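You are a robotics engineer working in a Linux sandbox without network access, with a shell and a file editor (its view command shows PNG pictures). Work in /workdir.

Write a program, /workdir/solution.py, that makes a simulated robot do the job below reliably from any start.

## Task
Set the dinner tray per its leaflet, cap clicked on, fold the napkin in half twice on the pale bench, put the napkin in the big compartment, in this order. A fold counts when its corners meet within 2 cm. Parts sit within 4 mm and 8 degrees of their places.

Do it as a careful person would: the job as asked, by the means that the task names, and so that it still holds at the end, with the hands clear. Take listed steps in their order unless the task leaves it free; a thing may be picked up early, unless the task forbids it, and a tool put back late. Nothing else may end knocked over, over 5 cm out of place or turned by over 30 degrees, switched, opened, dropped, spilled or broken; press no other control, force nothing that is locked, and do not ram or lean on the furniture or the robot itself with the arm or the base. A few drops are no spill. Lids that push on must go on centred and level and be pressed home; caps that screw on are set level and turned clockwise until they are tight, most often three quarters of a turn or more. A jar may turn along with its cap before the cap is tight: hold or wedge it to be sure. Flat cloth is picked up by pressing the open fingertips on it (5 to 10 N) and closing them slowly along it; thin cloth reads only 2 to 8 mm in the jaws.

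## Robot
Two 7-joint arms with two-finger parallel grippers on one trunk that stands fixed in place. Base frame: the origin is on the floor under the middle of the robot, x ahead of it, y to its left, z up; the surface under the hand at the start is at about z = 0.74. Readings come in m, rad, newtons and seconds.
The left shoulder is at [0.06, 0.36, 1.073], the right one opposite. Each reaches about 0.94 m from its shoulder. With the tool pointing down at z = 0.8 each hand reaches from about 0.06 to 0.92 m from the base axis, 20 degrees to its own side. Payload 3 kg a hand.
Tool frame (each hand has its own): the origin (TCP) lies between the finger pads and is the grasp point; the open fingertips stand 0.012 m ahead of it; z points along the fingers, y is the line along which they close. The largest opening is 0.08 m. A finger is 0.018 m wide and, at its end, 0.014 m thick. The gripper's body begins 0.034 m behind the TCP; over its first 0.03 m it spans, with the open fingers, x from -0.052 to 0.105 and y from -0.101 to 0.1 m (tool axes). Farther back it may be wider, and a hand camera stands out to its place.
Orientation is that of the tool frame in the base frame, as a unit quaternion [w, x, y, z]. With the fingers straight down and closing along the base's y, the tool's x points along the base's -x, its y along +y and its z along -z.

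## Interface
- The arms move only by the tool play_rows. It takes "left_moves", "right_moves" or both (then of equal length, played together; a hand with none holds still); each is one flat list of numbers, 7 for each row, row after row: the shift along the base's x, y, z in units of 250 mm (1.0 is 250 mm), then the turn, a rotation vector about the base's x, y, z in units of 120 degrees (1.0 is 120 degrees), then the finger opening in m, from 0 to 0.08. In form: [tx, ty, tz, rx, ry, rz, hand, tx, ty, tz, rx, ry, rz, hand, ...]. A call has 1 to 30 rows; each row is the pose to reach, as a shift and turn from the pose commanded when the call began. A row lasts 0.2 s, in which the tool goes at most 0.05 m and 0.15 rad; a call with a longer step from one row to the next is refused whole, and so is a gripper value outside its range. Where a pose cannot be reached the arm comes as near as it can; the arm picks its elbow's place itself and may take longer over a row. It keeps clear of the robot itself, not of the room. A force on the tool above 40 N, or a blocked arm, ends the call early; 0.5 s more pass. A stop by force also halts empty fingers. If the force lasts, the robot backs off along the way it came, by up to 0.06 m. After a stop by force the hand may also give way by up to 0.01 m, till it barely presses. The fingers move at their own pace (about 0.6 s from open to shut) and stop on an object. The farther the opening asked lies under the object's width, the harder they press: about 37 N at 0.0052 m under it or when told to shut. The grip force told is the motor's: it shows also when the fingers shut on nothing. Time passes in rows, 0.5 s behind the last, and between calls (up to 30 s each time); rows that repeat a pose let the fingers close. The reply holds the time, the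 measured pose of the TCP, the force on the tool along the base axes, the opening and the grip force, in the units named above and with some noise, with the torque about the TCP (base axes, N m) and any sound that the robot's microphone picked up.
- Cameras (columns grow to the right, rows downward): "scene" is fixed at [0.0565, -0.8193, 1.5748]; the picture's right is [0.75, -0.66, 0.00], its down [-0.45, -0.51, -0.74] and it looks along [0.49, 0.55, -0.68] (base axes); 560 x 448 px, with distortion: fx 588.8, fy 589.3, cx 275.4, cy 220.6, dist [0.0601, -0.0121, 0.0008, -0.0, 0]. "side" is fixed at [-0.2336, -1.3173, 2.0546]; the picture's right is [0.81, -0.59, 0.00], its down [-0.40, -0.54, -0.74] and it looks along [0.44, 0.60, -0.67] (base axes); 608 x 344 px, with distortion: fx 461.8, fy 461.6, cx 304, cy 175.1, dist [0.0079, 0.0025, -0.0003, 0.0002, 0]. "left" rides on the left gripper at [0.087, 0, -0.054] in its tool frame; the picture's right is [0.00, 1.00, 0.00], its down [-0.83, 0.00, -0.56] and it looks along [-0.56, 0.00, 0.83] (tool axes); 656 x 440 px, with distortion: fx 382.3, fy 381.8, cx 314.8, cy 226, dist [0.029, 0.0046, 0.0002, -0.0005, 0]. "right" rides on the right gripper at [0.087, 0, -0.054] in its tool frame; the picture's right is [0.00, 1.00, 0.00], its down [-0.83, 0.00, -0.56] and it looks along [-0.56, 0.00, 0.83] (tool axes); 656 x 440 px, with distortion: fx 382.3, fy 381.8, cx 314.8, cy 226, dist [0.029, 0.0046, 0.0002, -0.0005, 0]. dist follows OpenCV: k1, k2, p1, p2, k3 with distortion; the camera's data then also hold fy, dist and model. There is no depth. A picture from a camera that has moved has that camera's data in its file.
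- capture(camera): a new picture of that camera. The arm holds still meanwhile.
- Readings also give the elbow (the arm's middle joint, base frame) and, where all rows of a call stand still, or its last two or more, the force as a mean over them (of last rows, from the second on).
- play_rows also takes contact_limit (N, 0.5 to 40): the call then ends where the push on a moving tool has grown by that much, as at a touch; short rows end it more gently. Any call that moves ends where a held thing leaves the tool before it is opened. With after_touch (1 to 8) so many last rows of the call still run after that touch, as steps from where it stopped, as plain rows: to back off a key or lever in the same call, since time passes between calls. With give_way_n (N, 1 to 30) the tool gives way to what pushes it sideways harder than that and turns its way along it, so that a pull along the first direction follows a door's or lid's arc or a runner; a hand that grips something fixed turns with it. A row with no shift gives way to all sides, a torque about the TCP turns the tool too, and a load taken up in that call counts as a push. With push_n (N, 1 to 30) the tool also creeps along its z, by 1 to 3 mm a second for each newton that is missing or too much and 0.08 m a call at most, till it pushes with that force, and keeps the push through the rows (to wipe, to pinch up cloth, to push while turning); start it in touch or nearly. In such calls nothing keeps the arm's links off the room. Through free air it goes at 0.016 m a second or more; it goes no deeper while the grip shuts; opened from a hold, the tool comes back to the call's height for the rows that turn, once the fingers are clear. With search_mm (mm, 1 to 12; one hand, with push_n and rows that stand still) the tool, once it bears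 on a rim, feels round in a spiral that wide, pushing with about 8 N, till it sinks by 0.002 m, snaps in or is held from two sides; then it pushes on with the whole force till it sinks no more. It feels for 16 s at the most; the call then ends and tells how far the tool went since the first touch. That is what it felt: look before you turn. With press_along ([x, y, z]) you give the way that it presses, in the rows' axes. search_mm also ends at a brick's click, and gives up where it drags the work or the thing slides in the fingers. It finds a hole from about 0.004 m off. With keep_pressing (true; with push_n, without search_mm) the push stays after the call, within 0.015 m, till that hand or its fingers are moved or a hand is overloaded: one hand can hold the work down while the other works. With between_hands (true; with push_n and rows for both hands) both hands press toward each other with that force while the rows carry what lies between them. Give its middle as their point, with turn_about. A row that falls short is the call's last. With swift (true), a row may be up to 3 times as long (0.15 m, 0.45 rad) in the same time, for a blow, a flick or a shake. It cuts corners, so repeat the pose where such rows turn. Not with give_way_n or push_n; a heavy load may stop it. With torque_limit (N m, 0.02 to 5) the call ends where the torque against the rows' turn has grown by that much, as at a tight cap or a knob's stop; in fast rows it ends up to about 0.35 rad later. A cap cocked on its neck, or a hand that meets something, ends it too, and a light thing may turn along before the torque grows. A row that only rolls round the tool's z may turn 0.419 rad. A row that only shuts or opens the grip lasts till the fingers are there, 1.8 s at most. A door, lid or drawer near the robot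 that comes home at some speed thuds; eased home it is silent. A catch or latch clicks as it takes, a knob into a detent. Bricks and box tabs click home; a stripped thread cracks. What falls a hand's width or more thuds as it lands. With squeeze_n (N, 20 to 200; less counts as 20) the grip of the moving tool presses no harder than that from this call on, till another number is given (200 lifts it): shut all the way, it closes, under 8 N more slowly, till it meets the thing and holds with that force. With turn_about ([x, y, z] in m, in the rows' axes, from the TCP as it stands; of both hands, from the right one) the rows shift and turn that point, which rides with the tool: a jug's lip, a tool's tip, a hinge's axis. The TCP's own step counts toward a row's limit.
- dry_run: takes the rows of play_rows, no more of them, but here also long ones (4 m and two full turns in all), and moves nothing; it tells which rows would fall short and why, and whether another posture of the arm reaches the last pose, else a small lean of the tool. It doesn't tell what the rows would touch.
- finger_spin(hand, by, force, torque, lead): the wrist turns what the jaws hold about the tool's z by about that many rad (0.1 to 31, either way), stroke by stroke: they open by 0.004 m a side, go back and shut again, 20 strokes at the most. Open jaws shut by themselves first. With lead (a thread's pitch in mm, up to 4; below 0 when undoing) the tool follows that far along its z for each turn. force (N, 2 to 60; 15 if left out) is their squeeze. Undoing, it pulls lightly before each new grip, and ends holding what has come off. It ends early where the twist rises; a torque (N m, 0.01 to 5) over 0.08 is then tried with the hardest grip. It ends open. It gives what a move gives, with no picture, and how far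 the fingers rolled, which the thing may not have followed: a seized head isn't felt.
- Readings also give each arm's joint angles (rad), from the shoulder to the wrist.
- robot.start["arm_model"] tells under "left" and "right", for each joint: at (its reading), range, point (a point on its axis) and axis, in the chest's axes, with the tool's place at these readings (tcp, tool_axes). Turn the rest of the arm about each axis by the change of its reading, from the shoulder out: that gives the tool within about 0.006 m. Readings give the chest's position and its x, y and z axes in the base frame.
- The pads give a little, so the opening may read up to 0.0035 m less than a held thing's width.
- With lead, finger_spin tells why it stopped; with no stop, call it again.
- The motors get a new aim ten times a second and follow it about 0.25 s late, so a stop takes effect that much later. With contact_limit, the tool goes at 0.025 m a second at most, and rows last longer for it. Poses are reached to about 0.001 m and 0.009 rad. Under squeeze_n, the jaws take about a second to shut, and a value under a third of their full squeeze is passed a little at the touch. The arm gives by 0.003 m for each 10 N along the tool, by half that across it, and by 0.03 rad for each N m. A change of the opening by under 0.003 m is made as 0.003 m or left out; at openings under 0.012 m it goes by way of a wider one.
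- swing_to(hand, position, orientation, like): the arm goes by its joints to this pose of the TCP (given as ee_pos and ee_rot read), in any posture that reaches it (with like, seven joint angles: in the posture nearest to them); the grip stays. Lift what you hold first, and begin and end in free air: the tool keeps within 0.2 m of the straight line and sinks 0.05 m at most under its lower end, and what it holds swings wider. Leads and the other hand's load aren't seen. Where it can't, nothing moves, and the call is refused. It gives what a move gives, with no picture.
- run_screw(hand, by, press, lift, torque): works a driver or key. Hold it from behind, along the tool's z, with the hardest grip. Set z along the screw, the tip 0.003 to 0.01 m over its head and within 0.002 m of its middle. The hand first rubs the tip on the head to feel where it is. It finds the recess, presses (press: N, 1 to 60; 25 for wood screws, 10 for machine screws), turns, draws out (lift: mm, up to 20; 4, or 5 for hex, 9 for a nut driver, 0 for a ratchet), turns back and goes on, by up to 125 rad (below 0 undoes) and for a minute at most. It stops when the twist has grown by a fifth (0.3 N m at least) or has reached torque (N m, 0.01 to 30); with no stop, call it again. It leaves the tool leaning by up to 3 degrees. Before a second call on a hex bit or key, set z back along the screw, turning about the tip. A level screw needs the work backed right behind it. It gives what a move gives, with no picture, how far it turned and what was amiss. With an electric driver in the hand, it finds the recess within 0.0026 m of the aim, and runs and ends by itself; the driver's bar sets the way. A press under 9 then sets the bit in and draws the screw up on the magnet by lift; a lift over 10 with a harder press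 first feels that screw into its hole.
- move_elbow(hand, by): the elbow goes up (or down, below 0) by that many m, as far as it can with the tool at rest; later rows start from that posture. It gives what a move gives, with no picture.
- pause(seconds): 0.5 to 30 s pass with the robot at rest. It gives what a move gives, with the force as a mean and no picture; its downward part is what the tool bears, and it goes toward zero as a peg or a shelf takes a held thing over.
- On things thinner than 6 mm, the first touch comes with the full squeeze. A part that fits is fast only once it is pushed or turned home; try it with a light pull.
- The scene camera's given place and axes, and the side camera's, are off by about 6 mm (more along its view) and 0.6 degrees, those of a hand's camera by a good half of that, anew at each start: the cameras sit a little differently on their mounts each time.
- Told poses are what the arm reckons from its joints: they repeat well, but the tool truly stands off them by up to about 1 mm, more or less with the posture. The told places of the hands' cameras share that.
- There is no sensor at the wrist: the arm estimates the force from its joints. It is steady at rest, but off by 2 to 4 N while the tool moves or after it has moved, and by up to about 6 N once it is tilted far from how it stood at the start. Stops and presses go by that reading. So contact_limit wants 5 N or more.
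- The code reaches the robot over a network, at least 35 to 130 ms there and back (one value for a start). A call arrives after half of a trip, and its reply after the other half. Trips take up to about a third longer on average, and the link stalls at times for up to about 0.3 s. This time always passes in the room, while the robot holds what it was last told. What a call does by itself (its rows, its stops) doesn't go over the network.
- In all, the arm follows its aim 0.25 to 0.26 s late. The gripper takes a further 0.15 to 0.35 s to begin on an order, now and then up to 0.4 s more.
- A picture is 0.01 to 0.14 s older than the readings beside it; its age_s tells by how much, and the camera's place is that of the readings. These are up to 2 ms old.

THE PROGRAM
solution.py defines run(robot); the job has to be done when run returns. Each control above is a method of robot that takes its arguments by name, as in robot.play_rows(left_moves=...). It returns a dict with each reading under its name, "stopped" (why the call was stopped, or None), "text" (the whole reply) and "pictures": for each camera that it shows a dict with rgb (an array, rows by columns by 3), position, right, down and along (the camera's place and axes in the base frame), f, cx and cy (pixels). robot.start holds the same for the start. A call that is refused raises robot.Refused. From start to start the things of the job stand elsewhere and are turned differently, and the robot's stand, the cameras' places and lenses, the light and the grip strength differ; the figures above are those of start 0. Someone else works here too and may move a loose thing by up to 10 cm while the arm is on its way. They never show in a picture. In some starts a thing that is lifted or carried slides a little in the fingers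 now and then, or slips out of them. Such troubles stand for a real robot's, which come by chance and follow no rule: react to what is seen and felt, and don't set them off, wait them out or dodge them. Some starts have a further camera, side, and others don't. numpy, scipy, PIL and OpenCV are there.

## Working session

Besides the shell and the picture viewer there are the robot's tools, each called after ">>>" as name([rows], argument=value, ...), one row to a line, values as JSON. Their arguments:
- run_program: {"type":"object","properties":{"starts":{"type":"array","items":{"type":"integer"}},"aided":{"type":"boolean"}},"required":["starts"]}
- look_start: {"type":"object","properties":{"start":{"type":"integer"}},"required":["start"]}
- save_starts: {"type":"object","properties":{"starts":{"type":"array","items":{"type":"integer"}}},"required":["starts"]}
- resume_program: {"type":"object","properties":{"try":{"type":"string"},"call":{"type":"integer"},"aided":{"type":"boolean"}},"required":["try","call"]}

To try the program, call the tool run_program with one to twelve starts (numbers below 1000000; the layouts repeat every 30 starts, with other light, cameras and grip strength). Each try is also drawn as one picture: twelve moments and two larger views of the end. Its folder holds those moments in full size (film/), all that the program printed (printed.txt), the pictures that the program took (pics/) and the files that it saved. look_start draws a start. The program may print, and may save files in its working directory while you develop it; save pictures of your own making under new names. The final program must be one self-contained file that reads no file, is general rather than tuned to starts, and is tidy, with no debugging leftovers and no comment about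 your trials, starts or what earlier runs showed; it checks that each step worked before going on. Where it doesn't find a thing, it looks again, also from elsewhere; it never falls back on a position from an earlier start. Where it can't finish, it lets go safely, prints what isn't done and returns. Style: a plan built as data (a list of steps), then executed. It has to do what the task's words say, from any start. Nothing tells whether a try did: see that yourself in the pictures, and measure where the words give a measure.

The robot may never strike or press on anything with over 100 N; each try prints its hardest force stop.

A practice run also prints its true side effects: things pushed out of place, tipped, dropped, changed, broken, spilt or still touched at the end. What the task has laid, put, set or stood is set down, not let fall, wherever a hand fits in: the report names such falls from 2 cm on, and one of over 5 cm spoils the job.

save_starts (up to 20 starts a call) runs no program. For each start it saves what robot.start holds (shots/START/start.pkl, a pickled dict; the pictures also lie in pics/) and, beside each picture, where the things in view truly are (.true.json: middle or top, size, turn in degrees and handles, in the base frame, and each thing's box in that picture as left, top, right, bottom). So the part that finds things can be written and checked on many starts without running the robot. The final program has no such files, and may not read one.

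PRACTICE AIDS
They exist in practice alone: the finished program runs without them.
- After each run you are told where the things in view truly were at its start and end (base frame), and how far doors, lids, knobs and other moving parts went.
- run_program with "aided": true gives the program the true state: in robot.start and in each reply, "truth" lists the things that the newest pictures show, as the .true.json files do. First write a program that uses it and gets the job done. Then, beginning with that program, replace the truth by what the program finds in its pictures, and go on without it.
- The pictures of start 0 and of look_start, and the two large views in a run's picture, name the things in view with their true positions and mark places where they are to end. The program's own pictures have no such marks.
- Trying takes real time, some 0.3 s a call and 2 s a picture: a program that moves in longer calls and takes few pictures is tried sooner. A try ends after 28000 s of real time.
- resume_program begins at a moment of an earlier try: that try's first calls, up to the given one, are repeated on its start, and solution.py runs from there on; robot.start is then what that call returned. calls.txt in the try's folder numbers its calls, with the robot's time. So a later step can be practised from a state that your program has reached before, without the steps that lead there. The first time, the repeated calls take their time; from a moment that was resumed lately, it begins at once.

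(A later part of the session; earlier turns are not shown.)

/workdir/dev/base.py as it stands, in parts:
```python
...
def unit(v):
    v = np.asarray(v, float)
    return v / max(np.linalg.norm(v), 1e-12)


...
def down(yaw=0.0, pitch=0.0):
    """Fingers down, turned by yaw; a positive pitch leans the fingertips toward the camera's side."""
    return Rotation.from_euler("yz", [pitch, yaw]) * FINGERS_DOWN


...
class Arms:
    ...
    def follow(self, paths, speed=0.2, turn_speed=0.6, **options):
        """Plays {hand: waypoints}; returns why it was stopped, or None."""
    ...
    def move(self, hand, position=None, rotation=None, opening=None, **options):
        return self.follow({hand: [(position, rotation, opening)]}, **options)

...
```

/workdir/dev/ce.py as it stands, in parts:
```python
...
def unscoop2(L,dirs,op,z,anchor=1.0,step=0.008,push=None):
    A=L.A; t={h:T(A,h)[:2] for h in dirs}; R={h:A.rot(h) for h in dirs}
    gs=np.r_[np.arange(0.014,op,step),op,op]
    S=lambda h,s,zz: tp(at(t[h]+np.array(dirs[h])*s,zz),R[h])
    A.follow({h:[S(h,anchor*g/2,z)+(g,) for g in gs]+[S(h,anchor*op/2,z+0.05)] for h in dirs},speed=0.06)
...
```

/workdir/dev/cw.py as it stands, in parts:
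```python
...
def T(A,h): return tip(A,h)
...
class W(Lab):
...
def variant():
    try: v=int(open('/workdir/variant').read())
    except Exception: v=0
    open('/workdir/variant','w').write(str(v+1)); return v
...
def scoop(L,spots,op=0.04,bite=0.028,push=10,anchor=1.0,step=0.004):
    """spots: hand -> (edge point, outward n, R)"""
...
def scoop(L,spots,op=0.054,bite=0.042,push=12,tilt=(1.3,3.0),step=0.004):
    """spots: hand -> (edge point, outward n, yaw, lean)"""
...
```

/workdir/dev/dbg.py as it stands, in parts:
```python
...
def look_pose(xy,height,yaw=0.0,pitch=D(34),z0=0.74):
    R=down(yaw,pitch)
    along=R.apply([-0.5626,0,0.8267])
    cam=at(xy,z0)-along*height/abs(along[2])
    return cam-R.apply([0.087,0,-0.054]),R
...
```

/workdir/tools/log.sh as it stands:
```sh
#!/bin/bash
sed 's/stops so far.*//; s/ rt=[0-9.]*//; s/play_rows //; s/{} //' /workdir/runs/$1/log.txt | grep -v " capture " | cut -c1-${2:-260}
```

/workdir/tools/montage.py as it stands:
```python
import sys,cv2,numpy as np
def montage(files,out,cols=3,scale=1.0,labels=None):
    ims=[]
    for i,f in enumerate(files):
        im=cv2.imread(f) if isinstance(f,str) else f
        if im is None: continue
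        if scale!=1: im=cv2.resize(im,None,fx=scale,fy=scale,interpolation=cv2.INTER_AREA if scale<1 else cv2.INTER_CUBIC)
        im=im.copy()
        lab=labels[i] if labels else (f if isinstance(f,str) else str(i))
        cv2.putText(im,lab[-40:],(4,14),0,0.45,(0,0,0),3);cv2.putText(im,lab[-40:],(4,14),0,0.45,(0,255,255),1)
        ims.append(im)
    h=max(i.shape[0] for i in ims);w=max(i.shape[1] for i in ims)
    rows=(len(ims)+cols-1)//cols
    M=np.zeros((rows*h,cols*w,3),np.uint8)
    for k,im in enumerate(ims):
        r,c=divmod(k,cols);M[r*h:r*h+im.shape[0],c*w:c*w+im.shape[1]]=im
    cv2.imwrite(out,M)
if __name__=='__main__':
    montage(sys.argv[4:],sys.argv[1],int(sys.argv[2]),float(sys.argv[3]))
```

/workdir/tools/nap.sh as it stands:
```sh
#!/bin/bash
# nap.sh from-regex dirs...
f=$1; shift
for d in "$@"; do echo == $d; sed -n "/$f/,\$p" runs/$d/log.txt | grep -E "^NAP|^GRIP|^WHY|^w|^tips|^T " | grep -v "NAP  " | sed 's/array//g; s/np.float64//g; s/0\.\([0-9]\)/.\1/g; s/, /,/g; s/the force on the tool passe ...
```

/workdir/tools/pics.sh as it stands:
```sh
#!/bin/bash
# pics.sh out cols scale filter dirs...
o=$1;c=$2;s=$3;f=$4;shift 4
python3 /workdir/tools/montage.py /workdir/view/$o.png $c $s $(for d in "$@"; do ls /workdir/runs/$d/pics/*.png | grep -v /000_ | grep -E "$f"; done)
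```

```bash
cd /workdir; tools/pics.sh out 6 0.42 "12[0-9]_|13[0-9]_right|14._" 048_start4 049_start4 050_start4; tools/nap.sh "NAP down2" 048_start4 049_start4 050_start4
```

```text
== 048_start4
NAP down2 [[.631,-.064,.741],[.64,-.072,.741],[.617,-.075,.747],[.617,-.069,.749]],.769,.23 d03 17 d12 24 d01 12 d02 19 d13 25 d23 6
tips [ .6161 -.0854  .7508] [ .6158 -.2075  .7513]
NAP fold2 [[.629,-.063,.742],[.638,-.072,.741],[.639,-.079,.741],[.625,-.071,.75]],.769,.24 d03 12 d12 7 d01 13 d02 19 d13 16 d23 18
T fold2 at call 24
w3 [ .5533 -.2269] .5109881896721146
GRIP None ['right',11.5,.0055,7.4,[ .5515,-.1893, .7421]]
NAP scooped4 [[.622,-.055,.741],[.632,-.063,.741],[.639,-.068,.741],[.619,-.061,.744]],.779,.2 d03 7 d12 9 d01 13 d02 21 d13 13 d23 21
NAP up4 [[.613,-.053,.741],[.624,-.061,.741],[.63,-.065,.741],[.609,-.061,.744]],.817,.22 d03 9 d12 7 d01 14 d02 21 d13 15 d23 22
NAP dragged [[.597,-.407,.759],[.604,-.41,.752],[.618,-.423,.746],[.6,-.429,.751]],.787,.26 d03 24 d12 20 d01 10 d02 29 d13 19 d23 20
NAP end [[.597,-.409,.753],[.603,-.414,.748],[.618,-.428,.746],[.601,-.433,.751]],.776,.27 d03 24 d12 21 d01 9 d02 29 d13 19 d23 18
== 049_start4
NAP down2 [[.633,-.068,.741],[.634,-.079,.744],[.613,-.077,.748],[.613,-.071,.75]],.77,.24 d03 22 d12 21 d01 11 d02 23 d13 23 d23 6
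tips [ .6126 -.0872  .7515] [ .613  -.2083  .7506]
NAP fold2 [[.633,-.068,.741],[.635,-.079,.741],[.622,-.079,.742],[.631,-.073,.744]],.763,.25 d03 6 d12 13 d01 11 d02 16 d13 8 d23 11
T fold2 at call 24
w3 [ .5872 -.2316] .5426230436763412
GRIP None ['right',13.4,.0039,14.9,[ .5857,-.2052, .7429]]
NAP scooped4 [[.612,-.06,.741],[.616,-.071,.742],[.603,-.073,.742],[.611,-.068,.743]],.766,.23 d03 8 d12 13 d01 12 d02 16 d13 6 d23 9
NAP up4 [[.604,-.061,.741],[.61,-.074,.741],[.598,-.077,.742],[.599,-.075,.742]],.808,.24 d03 15 d12 12 d01 14 d02 17 d13 11 d23 2
NAP dragged [[.553,-.356,.754],[.558,-.366,.762],[.623,-.447,.748],[.614,-.445,.749]],.772,.31 d03 108 d12 105 d01 14 d02 115 d13 98 d23 9
NAP end [[.553,-.356,.755],[.558,-.366,.762],[.623,-.447,.748],[.613,-.445,.749]],.773,.32 d03 108 d12 105 d01 13 d02 115 d13 97 d23 10
== 050_start4
NAP down2 [[.63,-.06,.746],[.63,-.068,.746],[.609,-.067,.748],[.609,-.06,.749]],.77,.24 d03 21 d12 21 d01 8 d02 22 d13 23 d23 7
tips [ .6084 -.0772  .7511] [ .6104 -.2002  .7531]
NAP fold2 [[.631,-.06,.741],[.631,-.068,.741],[.63,-.065,.742],[.63,-.058,.742]],.764,.25 d03 2 d12 3 d01 8 d02 5 d13 10 d23 7
T fold2 at call 24
w3 [ .5773 -.2248] .5346653007270853
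GRIP None ['right',12.8,.0021,43.0,[ .5772,-.1921, .7423]]
NAP scooped4 [[.619,-.049,.741],[.62,-.057,.742],[.629,-.053,.741],[.623,-.054,.743]],.774,.24 d03 7 d12 10 d01 8 d02 11 d13 4 d23 6
NAP up4 [[.617,-.049,.741],[.618,-.057,.742],[.629,-.058,.741],[.62,-.062,.744]],.805,.24 d03 14 d12 11 d01 8 d02 15 d13 6 d23 10
NAP dragged [[.576,-.374,.77],[.582,-.384,.772],[.645,-.438,.746],[.632,-.442,.749]],.777,.3 d03 91 d12 87 d01 12 d02 97 d13 80 d23 14
NAP end [[.576,-.375,.768],[.582,-.384,.77],[.644,-.44,.746],[.631,-.444,.749]],.774,.3 d03 90 d12 87 d01 11 d02 97 d13 80 d23 14
```

View /workdir/view/out.png

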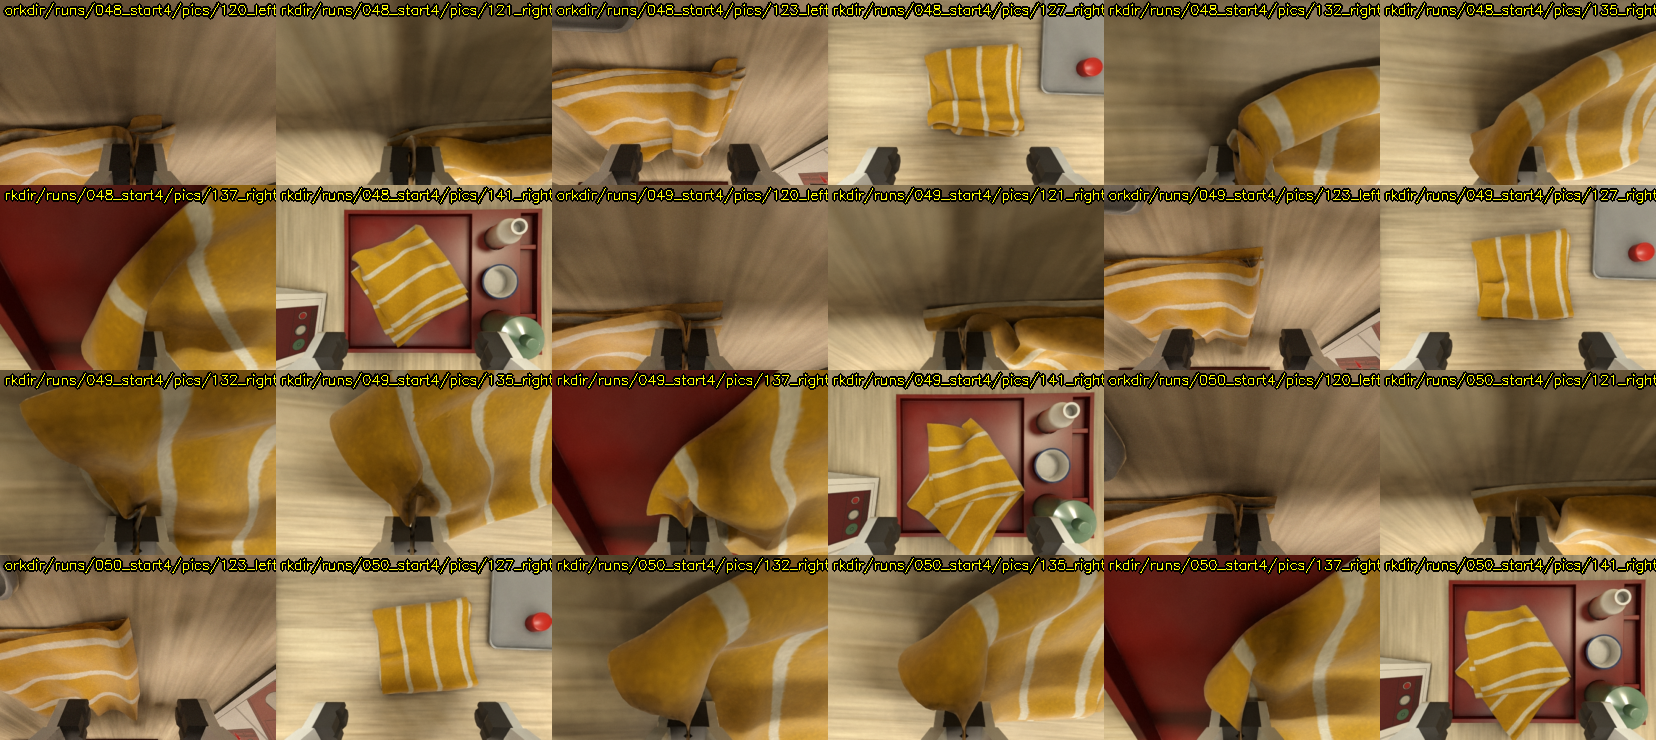

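```bash
cd /workdir; echo 0 > variant; sed -n '97,101p' runs/050_start4/calls.txt
cat >> dev/ce.py <<'E'
def gaps(L,tag,cam='right'): return L.cap(cam,tag)
def transferF(L,C,bite=0.05,tilt=(0,0),along=0.075,end=(0.58,-0.575),zc=0.785,diag=False,push=12,hold=False,zr=0.7555,slack=0.012):
    A=L.A; h='right'; O=L.O; op=min(0.08,bite+slack)
    p,q=sorted(O[np.argsort(O[:,1])[:2],:2],key=lambda p:p[0]); u=unit(q-p); n=np.array([u[1],-u[0]]); a=math.atan2(u[1],u[0])
    e=q-along*u
    if diag: e=q; n=unit(n+u); a+=D(45)
    print('w3',e,np.linalg.norm(e-[0.06,-0.36]),O[:,:2].tolist())
    A.move(h,at(e,0.84),down(a),op)
    scoop(L,{h:(e,n,a,0)},op,bite,push,tilt); C=L.cap(h,'scooped4'); L.cap('scene')
    A.follow({h:[tp(at(T(A,h),zc),down(a))]},speed=0.05); C=L.cap(h,'up4')
    if diag:
        path=[tp(at(p,zc),down(D(yw))) for p,yw in zip(((0.59,-0.34),(0.57,-0.48),(0.565,-0.51)),[25,0,10])]+[tp(at((0.615,-0.56),0.775),down(D(45))),tp(at((0.615,-0.56),zr),down(D(45)))]; n=unit([1,-1])
    else:
        path=[tp(at((end[0],-0.30),zc),down(0)),tp(at((end[0],-0.46),zc),down(0)),tp(at(end,0.77),down(0)),tp(at(end,zr),down(0))]; n=(0,-1)
    A.follow({h:path},speed=0.08); L.cap(h,'dragged')
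    unscoop2(L,{h:n},min(bite+0.005,0.05),zr)
    A.move(h,*look_pose((0.576,-0.525),0.3,D(90)),0.08)
    return L.cap(h,'end')
E
cat > solution.py <<'E'
import sys; sys.path.insert(0,'/workdir/dev')
from ce import *
def run(robot):
    L=W(robot); v=variant()
    k=[dict(bite=0.05,tilt=(0,0)),dict(bite=0.06,tilt=(1,2.5),along=0.065),dict(bite=0.06,tilt=(0.7,2),diag=True)][v%3]; print('T',k)
    try:
        C=L.cap('right','s')
        C=transferF(L,C,**k)
    except Abort as e: print('WHY abort',e)
E
```

```text
97 186.6 s play_rows
98 190.2 s play_rows
99 190.3 s capture
100 192.4 s play_rows
101 193.4 s play_rows
```

>>> resume_program(try="050_start4", call=99, aided=true)

```text
start 4: the program ran to its end; ended at 215 s after 14 calls; force stops 0; side effects: none; picture: runs/051_start4/film.png
truly, at the start (base frame, m): tea cup middle [0.45, 0.169, 0.78], turned -92.0 degrees; dipping dish middle [0.447, 0.087, 0.757], turned -92.0 degrees; vinegar flask middle [0.444, 0.012, 0.779], turned -92.0 degrees; tea cup lid middle [0.526, 0.127, 0.758], turned -92.0 degrees; walnut chopstick middle [0.358, 0.093, 0.759], turned -92.0 degrees; walnut chopstick middle [0.392, 0.091, 0.759], turned -92.0 degrees; flask cap middle [0.523, 0.037, 0.754], turned -92.0 degrees; napkin middle [0.672, 0.264, 0.757], its own corners [[0.613, 0.327, 0.741], [0.594, 0.187, 0.741], [0.751, 0.198, 0.741], [0.734, 0.344, 0.741]], 25% lying open; pale bench top [0.696, -0.25, 0.74], turned -90.0 degrees; big compartment top [0.576, -0.525, 0.745], turned -90.0 degrees; grey prep tray middle [0.45, 0.089, 0.748], turned -92.0 degrees; dinner tray leaflet middle [0.847, -0.306, 0.873], turned -97.0 degrees; dinner tray middle [0.521, -0.525, 0.748], turned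 -90.0 degrees; bamboo peg middle [0.509, 0.525, 0.791], turned -90.0 degrees; bamboo peg middle [0.465, 0.525, 0.791], turned -90.0 degrees; bamboo peg middle [0.553, 0.525, 0.791], turned -90.0 degrees
truly, at the end (base frame, m): tea cup middle [0.428, -0.45, 0.781], turned -92.0 degrees; dipping dish middle [0.428, -0.525, 0.758], turned -52.0 degrees; vinegar flask middle [0.429, -0.6, 0.78], turned -47.0 degrees; tea cup lid middle [0.428, -0.45, 0.825], turned -122.0 degrees; walnut chopstick middle [0.358, 0.093, 0.759], turned -92.0 degrees; walnut chopstick middle [0.392, 0.091, 0.759], turned -92.0 degrees; flask cap middle [0.523, 0.037, 0.754], turned -92.0 degrees; napkin middle [0.582, -0.521, 0.75], its own corners [[0.59, -0.402, 0.764], [0.596, -0.407, 0.759], [0.633, -0.44, 0.746], [0.625, -0.439, 0.748]], 28% lying open; pale bench top [0.696, -0.25, 0.74], turned -90.0 degrees; big compartment top [0.576, -0.525, 0.745], turned -90.0 degrees; dinner tray middle [0.521, -0.525, 0.748], turned -90.0 degrees; grey prep tray middle [0.45, 0.089, 0.748], turned -92.0 degrees; dinner tray leaflet middle [0.847, -0.306, 0.873], turned -97.0 degrees; bamboo peg middle [0.465, 0.525, 0.791], turned -90.0 degrees; bamboo peg middle [0.509, 0.525, 0.791], turned -90.0 degrees; bamboo peg middle [0.553, 0.525, 0.791], turned -90.0 degrees
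```

>>> resume_program(try="050_start4", call=99, aided=true)

```text
start 4: the program ran to its end; ended at 216 s after 14 calls; force stops 0; side effects: none; picture: runs/052_start4/film.png
truly, at the start (base frame, m): tea cup middle [0.45, 0.169, 0.78], turned -92.0 degrees; dipping dish middle [0.447, 0.087, 0.757], turned -92.0 degrees; vinegar flask middle [0.444, 0.012, 0.779], turned -92.0 degrees; tea cup lid middle [0.526, 0.127, 0.758], turned -92.0 degrees; walnut chopstick middle [0.358, 0.093, 0.759], turned -92.0 degrees; walnut chopstick middle [0.392, 0.091, 0.759], turned -92.0 degrees; flask cap middle [0.523, 0.037, 0.754], turned -92.0 degrees; napkin middle [0.672, 0.264, 0.757], its own corners [[0.613, 0.327, 0.741], [0.594, 0.187, 0.741], [0.751, 0.198, 0.741], [0.734, 0.344, 0.741]], 25% lying open; pale bench top [0.696, -0.25, 0.74], turned -90.0 degrees; big compartment top [0.576, -0.525, 0.745], turned -90.0 degrees; grey prep tray middle [0.45, 0.089, 0.748], turned -92.0 degrees; dinner tray leaflet middle [0.847, -0.306, 0.873], turned -97.0 degrees; dinner tray middle [0.521, -0.525, 0.748], turned -90.0 degrees; bamboo peg middle [0.509, 0.525, 0.791], turned -90.0 degrees; bamboo peg middle [0.465, 0.525, 0.791], turned -90.0 degrees; bamboo peg middle [0.553, 0.525, 0.791], turned -90.0 degrees
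truly, at the end (base frame, m): tea cup middle [0.428, -0.45, 0.781], turned -92.0 degrees; dipping dish middle [0.428, -0.525, 0.758], turned -52.0 degrees; vinegar flask middle [0.429, -0.6, 0.78], turned -47.0 degrees; tea cup lid middle [0.428, -0.45, 0.825], turned -122.0 degrees; walnut chopstick middle [0.358, 0.093, 0.759], turned -92.0 degrees; walnut chopstick middle [0.392, 0.091, 0.759], turned -92.0 degrees; flask cap middle [0.523, 0.037, 0.754], turned -92.0 degrees; napkin middle [0.581, -0.534, 0.75], its own corners [[0.654, -0.458, 0.746], [0.654, -0.465, 0.746], [0.663, -0.461, 0.746], [0.662, -0.462, 0.747]], 25% lying open; pale bench top [0.696, -0.25, 0.74], turned -90.0 degrees; big compartment top [0.576, -0.525, 0.745], turned -90.0 degrees; dinner tray middle [0.521, -0.525, 0.748], turned -90.0 degrees; grey prep tray middle [0.45, 0.089, 0.748], turned -92.0 degrees; dinner tray leaflet middle [0.847, -0.306, 0.873], turned -97.0 degrees; bamboo peg middle [0.465, 0.525, 0.791], turned -90.0 degrees; bamboo peg middle [0.509, 0.525, 0.791], turned -90.0 degrees
```

>>> resume_program(try="050_start4", call=99, aided=true)

```text
start 4: the program ran to its end; ended at 216 s after 14 calls; force stops 0; side effects: none; picture: runs/053_start4/film.png
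truly, at the start (base frame, m): tea cup middle [0.45, 0.169, 0.78], turned -92.0 degrees; dipping dish middle [0.447, 0.087, 0.757], turned -92.0 degrees; vinegar flask middle [0.444, 0.012, 0.779], turned -92.0 degrees; tea cup lid middle [0.526, 0.127, 0.758], turned -92.0 degrees; walnut chopstick middle [0.358, 0.093, 0.759], turned -92.0 degrees; walnut chopstick middle [0.392, 0.091, 0.759], turned -92.0 degrees; flask cap middle [0.523, 0.037, 0.754], turned -92.0 degrees; napkin middle [0.672, 0.264, 0.757], its own corners [[0.613, 0.327, 0.741], [0.594, 0.187, 0.741], [0.751, 0.198, 0.741], [0.734, 0.344, 0.741]], 25% lying open; pale bench top [0.696, -0.25, 0.74], turned -90.0 degrees; big compartment top [0.576, -0.525, 0.745], turned -90.0 degrees; grey prep tray middle [0.45, 0.089, 0.748], turned -92.0 degrees; dinner tray leaflet middle [0.847, -0.306, 0.873], turned -97.0 degrees; dinner tray middle [0.521, -0.525, 0.748], turned -90.0 degrees; bamboo peg middle [0.509, 0.525, 0.791], turned -90.0 degrees; bamboo peg middle [0.465, 0.525, 0.791], turned -90.0 degrees; bamboo peg middle [0.553, 0.525, 0.791], turned -90.0 degrees
truly, at the end (base frame, m): tea cup middle [0.428, -0.45, 0.781], turned -92.0 degrees; dipping dish middle [0.428, -0.525, 0.758], turned -52.0 degrees; vinegar flask middle [0.429, -0.6, 0.78], turned -47.0 degrees; tea cup lid middle [0.428, -0.45, 0.825], turned -122.0 degrees; walnut chopstick middle [0.358, 0.093, 0.759], turned -92.0 degrees; walnut chopstick middle [0.392, 0.091, 0.759], turned -92.0 degrees; flask cap middle [0.523, 0.037, 0.754], turned -92.0 degrees; napkin middle [0.586, -0.515, 0.75], its own corners [[0.652, -0.429, 0.746], [0.652, -0.44, 0.747], [0.662, -0.437, 0.746], [0.653, -0.432,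 0.748]], 26% lying open; pale bench top [0.696, -0.25, 0.74], turned -90.0 degrees; big compartment top [0.576, -0.525, 0.745], turned -90.0 degrees; dinner tray middle [0.521, -0.525, 0.748], turned -90.0 degrees; grey prep tray middle [0.45, 0.089, 0.748], turned -92.0 degrees; dinner tray leaflet middle [0.847, -0.306, 0.873], turned -97.0 degrees; bamboo peg middle [0.465, 0.525, 0.791], turned -90.0 degrees; bamboo peg middle [0.509, 0.525, 0.791], turned -90.0 degrees
```

```bash
cd /workdir; tools/pics.sh out 7 0.38 "." 051_start4 052_start4 053_start4; tools/nap.sh "^T" 051_start4 052_start4 053_start4
```

```text
== 051_start4
T {'bite': .05,'tilt': 0,0}
NAP s [[.631,-.06,.741],[.631,-.068,.741],[.63,-.065,.742],[.63,-.058,.742]],.764,.25 d03 2 d12 3 d01 8 d02 5 d13 10 d23 7
w3 [ .5623 -.2262] .5198617409965661 [[.481,-.079],[.502,-.232],[.637,-.219],[.63,-.058]]
GRIP None ['right',11.6,.0085,27.9,[ .56  ,-.1788, .7425]]
NAP scooped4 [[.631,-.057,.741],[.633,-.066,.741],[.631,-.062,.742],[.631,-.055,.741]],.777,.24 d03 2 d12 5 d01 9 d02 5 d13 11 d23 7
NAP up4 [[.629,-.054,.741],[.63,-.063,.741],[.633,-.06,.741],[.631,-.056,.745]],.805,.24 d03 5 d12 4 d01 9 d02 7 d13 8 d23 6
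NAP dragged [[.59,-.397,.766],[.596,-.404,.762],[.632,-.435,.746],[.625,-.434,.748]],.78,.26 d03 54 d12 50 d01 10 d02 60 d13 44 d23 7
NAP end [[.59,-.402,.764],[.596,-.407,.759],[.633,-.44,.746],[.625,-.439,.748]],.779,.28 d03 53 d12 51 d01 9 d02 60 d13 45 d23 8
== 052_start4
T {'bite': .06,'tilt': 1,2.5,'along': .065}
NAP s [[.631,-.06,.741],[.631,-.068,.741],[.63,-.065,.742],[.63,-.058,.742]],.764,.25 d03 2 d12 3 d01 8 d02 5 d13 10 d23 7
w3 [ .5723 -.2252] .5297295528082073 [[.481,-.079],[.502,-.232],[.637,-.219],[.63,-.058]]
GRIP None ['right',11.7,.0062,12.5,[ .5688,-.1677, .7424]]
NAP scooped4 [[.64,-.057,.741],[.64,-.064,.741],[.638,-.058,.742],[.638,-.051,.742]],.772,.21 d03 6 d12 6 d01 7 d02 2 d13 13 d23 7
NAP up4 [[.638,-.059,.741],[.637,-.065,.741],[.635,-.059,.742],[.636,-.055,.743]],.808,.21 d03 5 d12 6 d01 6 d02 3 d13 10 d23 4
NAP dragged [[.655,-.457,.746],[.655,-.464,.746],[.663,-.459,.746],[.663,-.46,.747]],.785,.23 d03 9 d12 9 d01 7 d02 8 d13 9 d23 1
NAP end [[.654,-.458,.746],[.654,-.465,.746],[.663,-.461,.746],[.662,-.462,.747]],.771,.25 d03 9 d12 10 d01 7 d02 9 d13 9 d23 2
== 053_start4
T {'bite': .06,'tilt': .7,2,'diag': True}
NAP s [[.631,-.06,.741],[.631,-.068,.741],[.63,-.065,.742],[.63,-.058,.742]],.764,.25 d03 2 d12 3 d01 8 d02 5 d13 10 d23 7
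w3 [ .637 -.219] .5939781140749211 [[.481,-.079],[.502,-.232],[.637,-.219],[.63,-.058]]
GRIP None ['right',1.9,.0051,8.0,[ .5953,-.183 , .7425]]
NAP scooped4 [[.63,-.059,.741],[.63,-.067,.742],[.638,-.061,.741],[.635,-.059,.741]],.77,.22 d03 5 d12 10 d01 8 d02 8 d13 9 d23 4
NAP up4 [[.616,-.054,.741],[.616,-.063,.742],[.623,-.057,.741],[.617,-.058,.743]],.806,.23 d03 5 d12 9 d01 9 d02 8 d13 5 d23 6
NAP dragged [[.656,-.429,.746],[.655,-.441,.747],[.665,-.438,.746],[.657,-.435,.748]],.784,.23 d03 6 d12 10 d01 12 d02 13 d13 6 d23 9
NAP end [[.652,-.429,.746],[.652,-.44,.747],[.662,-.437,.746],[.653,-.432,.748]],.774,.26 d03 4 d12 10 d01 11 d02 13 d13 8 d23 10
```

View /workdir/view/out.png

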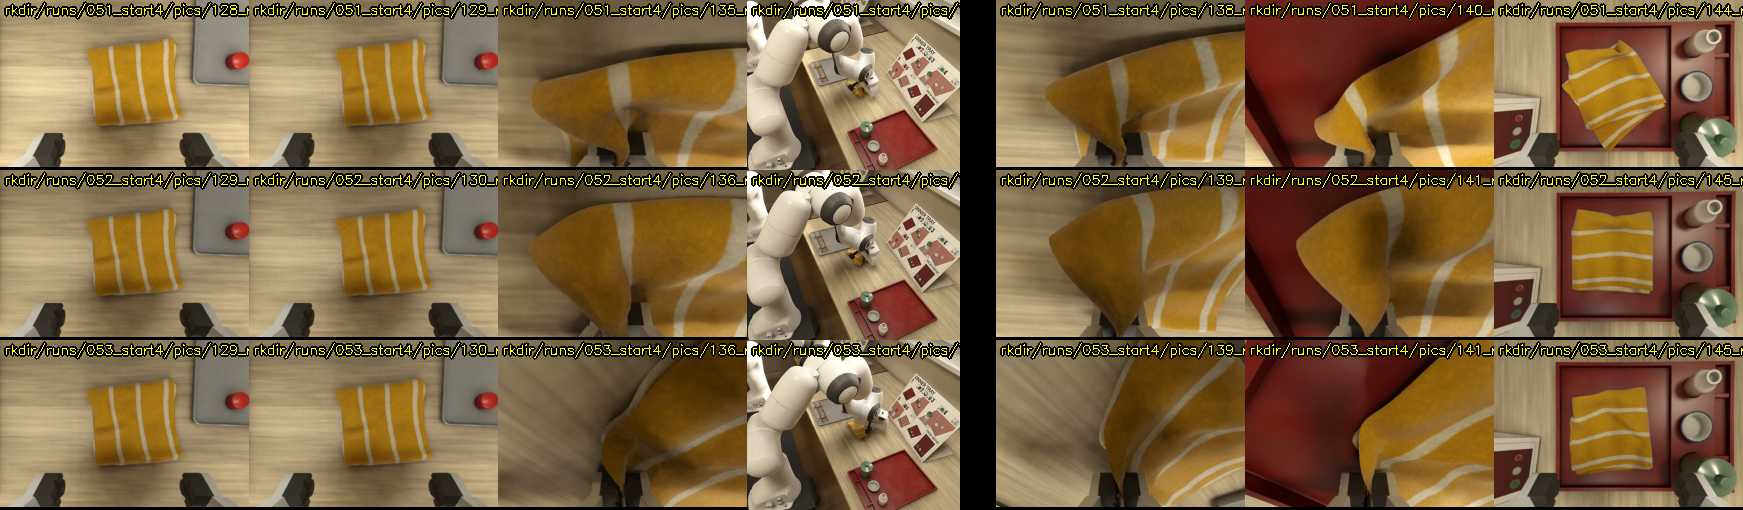

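```bash
cd /workdir
ls runs/023_start0/pics | grep png | tr '\n' ' '; python3 - <<'E'
import sys,glob
sys.path.insert(0,'/workdir/tools'); from montage import montage
import cv2
fs=[]
for r in ['023_start0','023_start1','023_start3','023_start4']:
    l=[f for f in sorted(glob.glob(f'/workdir/runs/{r}/pics/*.png')) if '/000_' not in f]
    fs+=l[4:8]
montage([cv2.imread(f) for f in fs],'/workdir/view/out.png',4,0.7,[f[14:] for f in fs])
E
tools/nap.sh "NAP heap" 023_start0 023_start1 023_start3 023_start4 | grep -E "==|heap|drawn|hangA|laid|GRIP|w0" | head -60
```

```text
000_left.png 000_right.png 000_scene.png 000_side.png 003_right.png 014_right.png 025_right.png 035_right.png 046_left.png 060_left.png 071_scene.png 077_right.png 093_scene.png 096_left.png 097_right.png 100_right.png 105_right.png 113_left.png 115_left.png 116_right.png 119_scene.png 122_left.png 123_right.png == 023_start0
NAP heap [[.613,.327,.741],[.594,.187,.741],[.751,.198,.741],[.734,.344,.741]],.804,.25 d03 122 d12 157 d01 141 d02 189 d13 210 d23 147
GRIP None [11.3] [11.0] ['right',.0021,7.8]
NAP drawn [[.569,.325,.741],[.637,.037,.749],[.775,.21,.741],[.754,.338,.741]],.8,.44 d03 185 d12 221 d01 296 d02 236 d13 323 d23 130
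GRIP None [9.6,9.8] [11.2,11.4] ['left',.0018,37.1,'right',.0018,37.0]
w0 .2700802801199981
NAP hangA [[.603,-.057,1.047],[.619,-.358,1.075],[.661,-.373,.807],[.661,-.063,.806]],1.076,.2 d03 248 d12 272 d01 303 d02 401 d13 401 d23 310
NAP laid [[.304,-.069,.741],[.34,-.379,.746],[.621,-.378,.741],[.614,-.058,.741]],.766,.92 d03 310 d12 281 d01 312 d02 443 d13 422 d23 320
T laid at call 59
GRIP None [11.3,1.8] [1.8,11.9] ['left',.0015,37.1,'right',.0015,36.9]
GRIP None [12.2,9.0] [12.7,9.5] ['left',.0021,37.2,'right',.0024,6.2]
w0 .29493314036803736
GRIP None [11.9,1.4] [1.8,8.7] ['left',.0093,3.7,'right',.0108,36.1]
== 023_start1
NAP heap [[.613,.327,.741],[.594,.187,.741],[.751,.198,.741],[.734,.344,.741]],.804,.25 d03 122 d12 157 d01 141 d02 189 d13 210 d23 147
GRIP None [11.4] [11.8] ['right',.0018,38.9]
NAP drawn [[.545,.322,.741],[.646,.043,.759],[.77,.206,.741],[.755,.342,.741]],.803,.46 d03 211 d12 206 d01 297 d02 253 d13 319 d23 137
GRIP None [1.5,1.0] [1.4,11.0] ['left',.0022,6.1,'right',.0022,38.6]
w0 .26842060584540967
NAP hangA [[.602,-.065,1.049],[.616,-.361,1.07],[.659,-.376,.809],[.612,-.075,.805]],1.078,.16 d03 244 d12 265 d01 297 d02 397 d13 390 d23 305
NAP laid [[.338,-.073,.741],[.315,-.37,.744],[.613,-.377,.741],[.606,-.058,.741]],.763,.91 d03 268 d12 298 d01 298 d02 410 d13 427 d23 319
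T laid at call 59
GRIP None [1.4,1.8] [11.4,11.0] ['left',.0018,38.4,'right',.0014,38.8]
GRIP None [9.1] [1.1] ['right',.0018,38.8]
w0 .2953979877390325
GRIP None [1.5,9.2] [11.1,12.0] ['left',.0022,39.3,'right',.0036,13.2]
== 023_start3
NAP heap [[.613,.327,.741],[.594,.187,.741],[.751,.199,.741],[.734,.344,.741]],.804,.25 d03 122 d12 157 d01 141 d02 188 d13 210 d23 146
GRIP None [9.8] [11.1] ['right',.0019,4.9]
NAP drawn [[.538,.319,.741],[.64,.044,.755],[.773,.21,.741],[.756,.342,.741]],.801,.48 d03 219 d12 213 d01 294 d02 259 d13 320 d23 133
GRIP None [1.2,1.2] [11.0,1.3] ['left',.0016,41.1,'right',.0019,4.5]
w0 .26579547871251885
NAP hangA [[.604,-.061,1.047],[.617,-.36,1.075],[.644,-.401,.828],[.638,-.093,.785]],1.086,.16 d03 266 d12 252 d01 301 d02 406 d13 395 d23 311
NAP laid [[.306,-.069,.743],[.333,-.378,.745],[.597,-.396,.741],[.614,-.078,.741]],.767,.92 d03 308 d12 265 d01 310 d02 438 d13 411 d23 318
T laid at call 59
GRIP None [1.2,1.4] [1.8,11.8] ['left',.0,31.3,'right',.0016,41.2]
GRIP None [11.8] [1.2] ['left',.0,32.2]
== 023_start4
NAP heap [[.613,.327,.741],[.594,.187,.741],[.751,.198,.741],[.734,.344,.741]],.804,.25 d03 122 d12 157 d01 141 d02 189 d13 210 d23 147
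GRIP None [1.4] [1.5] ['right',.0018,43.1]
NAP drawn [[.55,.324,.741],[.636,.044,.751],[.768,.204,.741],[.752,.342,.741]],.803,.45 d03 203 d12 208 d01 293 d02 249 d13 320 d23 139
GRIP None [9.7,11.6] [1.7,11.2] ['left',.0018,43.2,'right',.0018,42.5]
w0 .2666935227209107
NAP hangA [[.607,-.057,1.045],[.618,-.359,1.072],[.651,-.366,.802],[.648,-.07,.814]],1.073,.18 d03 235 d12 272 d01 303 d02 396 d13 389 d23 296
NAP laid [[.296,-.076,.74],[.337,-.382,.744],[.622,-.376,.741],[.613,-.057,.741]],.766,.95 d03 318 d12 285 d01 309 d02 443 d13 426 d23 319
T laid at call 59
GRIP None [12.0,9.9] [12.2,9.4] ['left',.0018,43.2,'right',.0018,43.1]
w0 .295408019970137
GRIP None [12.1,9.8] [11.0,1.5] ['left',.0021,43.3,'right',.0023,42.6]
```

View /workdir/view/out.png

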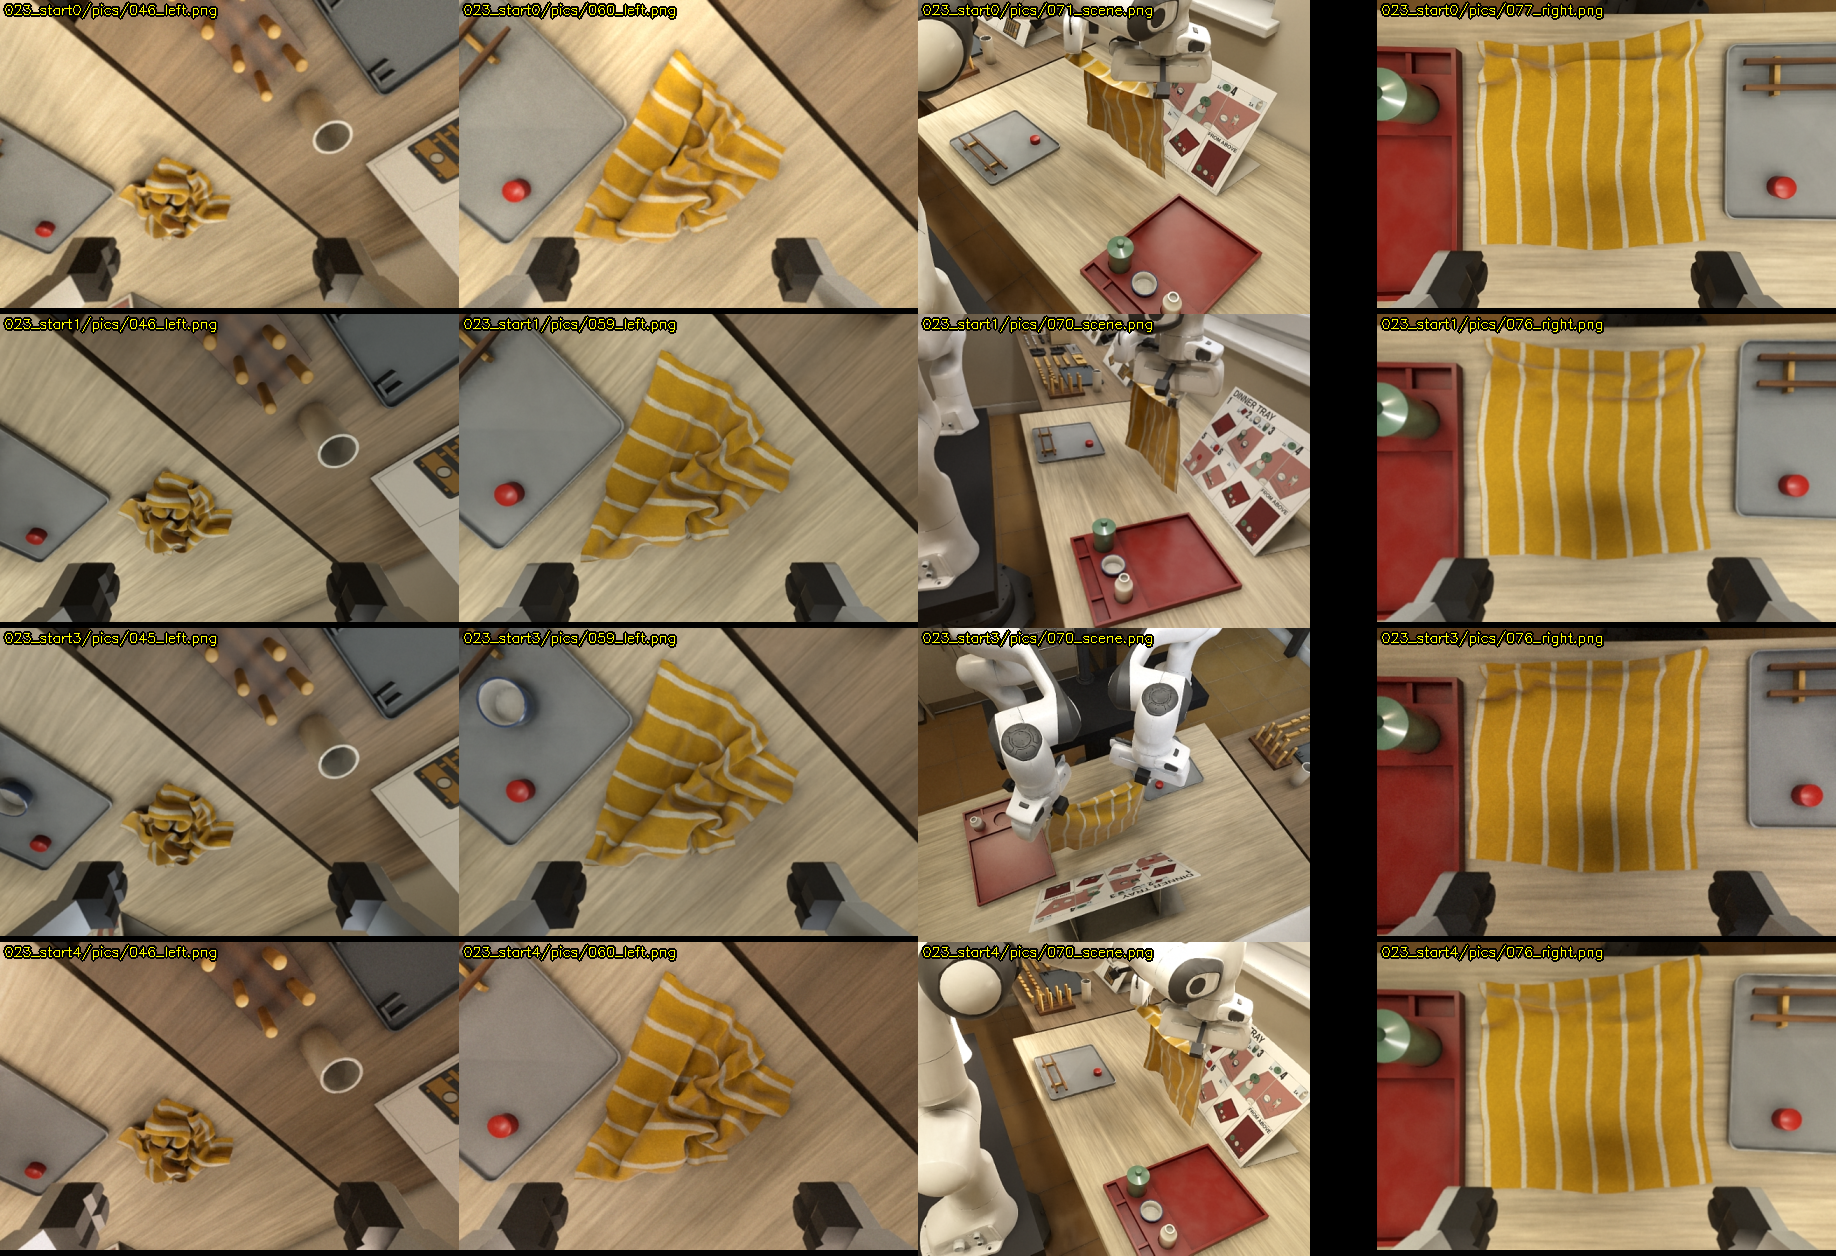

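```bash
cd /workdir; tools/log.sh 023_start4 230 | sed -n '/NAP heap/,/T laid/p' | cut -c1-210; python3 - <<'E'
import sys,glob
sys.path.insert(0,'/workdir/tools'); from montage import montage
import cv2
ims=[cv2.imread('/workdir/runs/023_start0/pics/071_scene.png')[30:270,190:430],cv2.imread('/workdir/runs/023_start1/pics/070_scene.png')[50:290,220:460],cv2.imread('/workdir/runs/023_start3/pics/070_scene.png')[120:360,130:370],cv2.imread('/workdir/runs/023_start4/pics/070_scene.png')[40:280,220:460]]
montage(ims,'/workdir/view/out.png',4,2,['']*4)
E
```

```text
NAP heap ([[0.613, 0.327, 0.741], [0.594, 0.187, 0.741], [0.751, 0.198, 0.741], [0.734, 0.344, 0.741]], 0.804, 0.25) d03 122 d12 157 d01 141 d02 189 d13 210 d23 147
  #36 t=77.2 | r[9] [0.6077, 0.2006, 0.7762] F[1.5, -0.3, -1.9] o=0.0398 g=0.1
  #37 t=78.4 | r[2] [0.6082, 0.2008, 0.7579] F[-0.6, 0.2, 1.4] o=0.0398 g=0.1
  #38 {'push_n': 11, 'press_along': [0, 0, -1]} t=80.0 | r[5] [0.6098, 0.202, 0.7532] F[-2.3, -0.2, 10.4] o=0.0398 g=0.0
  #39 {'push_n': 11, 'press_along': [0, 0, -1]} t=81.5 | r[2] [0.6088, 0.2033, 0.7534] F[-1.4, 1.9, 10.5] o=0.0018 g=43.0
  #40 t=82.3 | r[1] [0.6077, 0.2009, 0.7556] F[2.8, 0.9, 0.5] o=0.0018 g=43.1
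GRIP None [np.float64(10.4)] [np.float64(10.5)] [('right', 0.0018, 43.1)]
  #41 t=84.7 | r[9] [0.6433, 0.0559, 0.7601] F[0.5, 2.1, 1.2] o=0.0018 g=43.1
  #42 {'push_n': 5, 'press_along': [0, 0, -1]} t=86.2 | r[4] [0.6435, 0.0559, 0.7539] F[-0.3, 1.2, 3.5] o=0.0018 g=42.5
  #43 {'push_n': 5, 'press_along': [0, 0, -1]} t=88.4 | r[6] [0.6439, 0.056, 0.7537] F[-0.4, 0.4, 4.8] o=0.0396 g=0.0
  #44 t=90.5 | r[7] [0.644, 0.0554, 0.8718] F[-1.2, 0.5, -0.6] o=0.0396 g=0.1
  #45 t=93.5 | l[8] [0.6579, 0.2217, 1.0142] F[-0.8, -0.4, -0.6] o=0.08 g=0.0 | r[8] [0.4994, -0.1485, 0.9503] F[1.0, -1.2, -0.9] o=0.0396 g=0.1
NAP drawn ([[0.55, 0.324, 0.741], [0.636, 0.044, 0.751], [0.768, 0.204, 0.741], [0.752, 0.342, 0.741]], 0.803, 0.45) d03 203 d12 208 d01 293 d02 249 d13 320 d23 139
  #47 t=96.1 | l[9] [0.5674, 0.3155, 0.7776] F[0.1, -0.1, 0.8] o=0.04 g=0.0 | r[9] [0.646, 0.0628, 0.7769] F[0.7, 0.1, 1.1] o=0.0396 g=0.1
  #48 t=97.9 | l[2] [0.5681, 0.3138, 0.7574] F[0.5, 0.3, 0.3] o=0.04 g=0.1 | r[2] [0.6447, 0.0595, 0.7573] F[1.6, 0.2, 0.8] o=0.0396 g=0.0
  #49 {'push_n': 11, 'press_along': [0, 0, -1]} t=99.5 | l[5] [0.5682, 0.3139, 0.7541] F[-1.4, 0.0, 9.7] o=0.04 g=0.5 | r[5] [0.6451, 0.0599, 0.7534] F[-1.3, -0.6, 11.6] o=0.0396 g=0.1
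  #50 {'push_n': 11, 'press_along': [0, 0, -1]} t=102.2 | l[2] [0.5687, 0.3126, 0.7542] F[1.0, -2.5, 10.7] o=0.0018 g=43.2 | r[2] [0.6452, 0.0615, 0.7536] F[-2.7, 0.8, 11.2] o=0.0018 g=42.6
  #51 t=103.0 | l[1] [0.5674, 0.3141, 0.7594] F[1.1, 0.0, -0.3] o=0.0018 g=43.2 | r[1] [0.6441, 0.0588, 0.7552] F[-0.7, 1.5, -0.9] o=0.0018 g=42.5
GRIP None [np.float64(9.7), np.float64(11.6)] [np.float64(10.7), np.float64(11.2)] [('left', 0.0018, 43.2), ('right', 0.0018, 42.5)]
w0 0.2666935227209107
  #52 t=107.1 | l[16] [0.5293, 0.2035, 1.0823] F[1.1, 0.6, -0.3] o=0.0018 g=42.7 | r[16] [0.5576, -0.0601, 1.0829] F[2.3, 1.0, 0.0] o=0.0018 g=43.5
  #53 t=111.1 | l[16] [0.6299, -0.0821, 1.0719] F[0.7, 0.8, -0.6] o=0.0018 g=42.5 | r[16] [0.6299, -0.3477, 1.0716] F[1.9, 1.2, 0.1] o=0.0018 g=42.8
T held [(0.0018, 42.5), (0.0018, 42.8)]
NAP hangA ([[0.607, -0.057, 1.045], [0.618, -0.359, 1.072], [0.651, -0.366, 0.802], [0.648, -0.07, 0.814]], 1.073, 0.18) d03 235 d12 272 d01 303 d02 396 d13 389 d23 296
  #55 t=116.1 | l[21] [0.3553, -0.0815, 0.8018] F[0.4, 0.9, 0.7] o=0.0018 g=42.9 | r[21] [0.3545, -0.3483, 0.8017] F[1.0, 1.6, 0.9] o=0.0018 g=42.7
  #56 t=118.8 | l[8] [0.3547, -0.0819, 0.9215] F[0.7, 0.8, -0.6] o=0.0398 g=0.0 | r[8] [0.3543, -0.3482, 0.922] F[-1.0, 0.3, -1.0] o=0.0398 g=0.0
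  #57 t=121.8 | l[11] [0.4507, 0.3005, 1.0507] F[0.4, 0.2, -0.5] o=0.0398 g=0.1
  #58 t=123.8 | r[7] [0.5405, -0.2156, 1.0272] F[-0.6, 0.3, 0.5] o=0.0798 g=0.0
NAP laid ([[0.296, -0.076, 0.74], [0.337, -0.382, 0.744], [0.622, -0.376, 0.741], [0.613, -0.057, 0.741]], 0.766, 0.95) d03 318 d12 285 d01 309 d02 443 d13 426 d23 319
T laid at call 59
```

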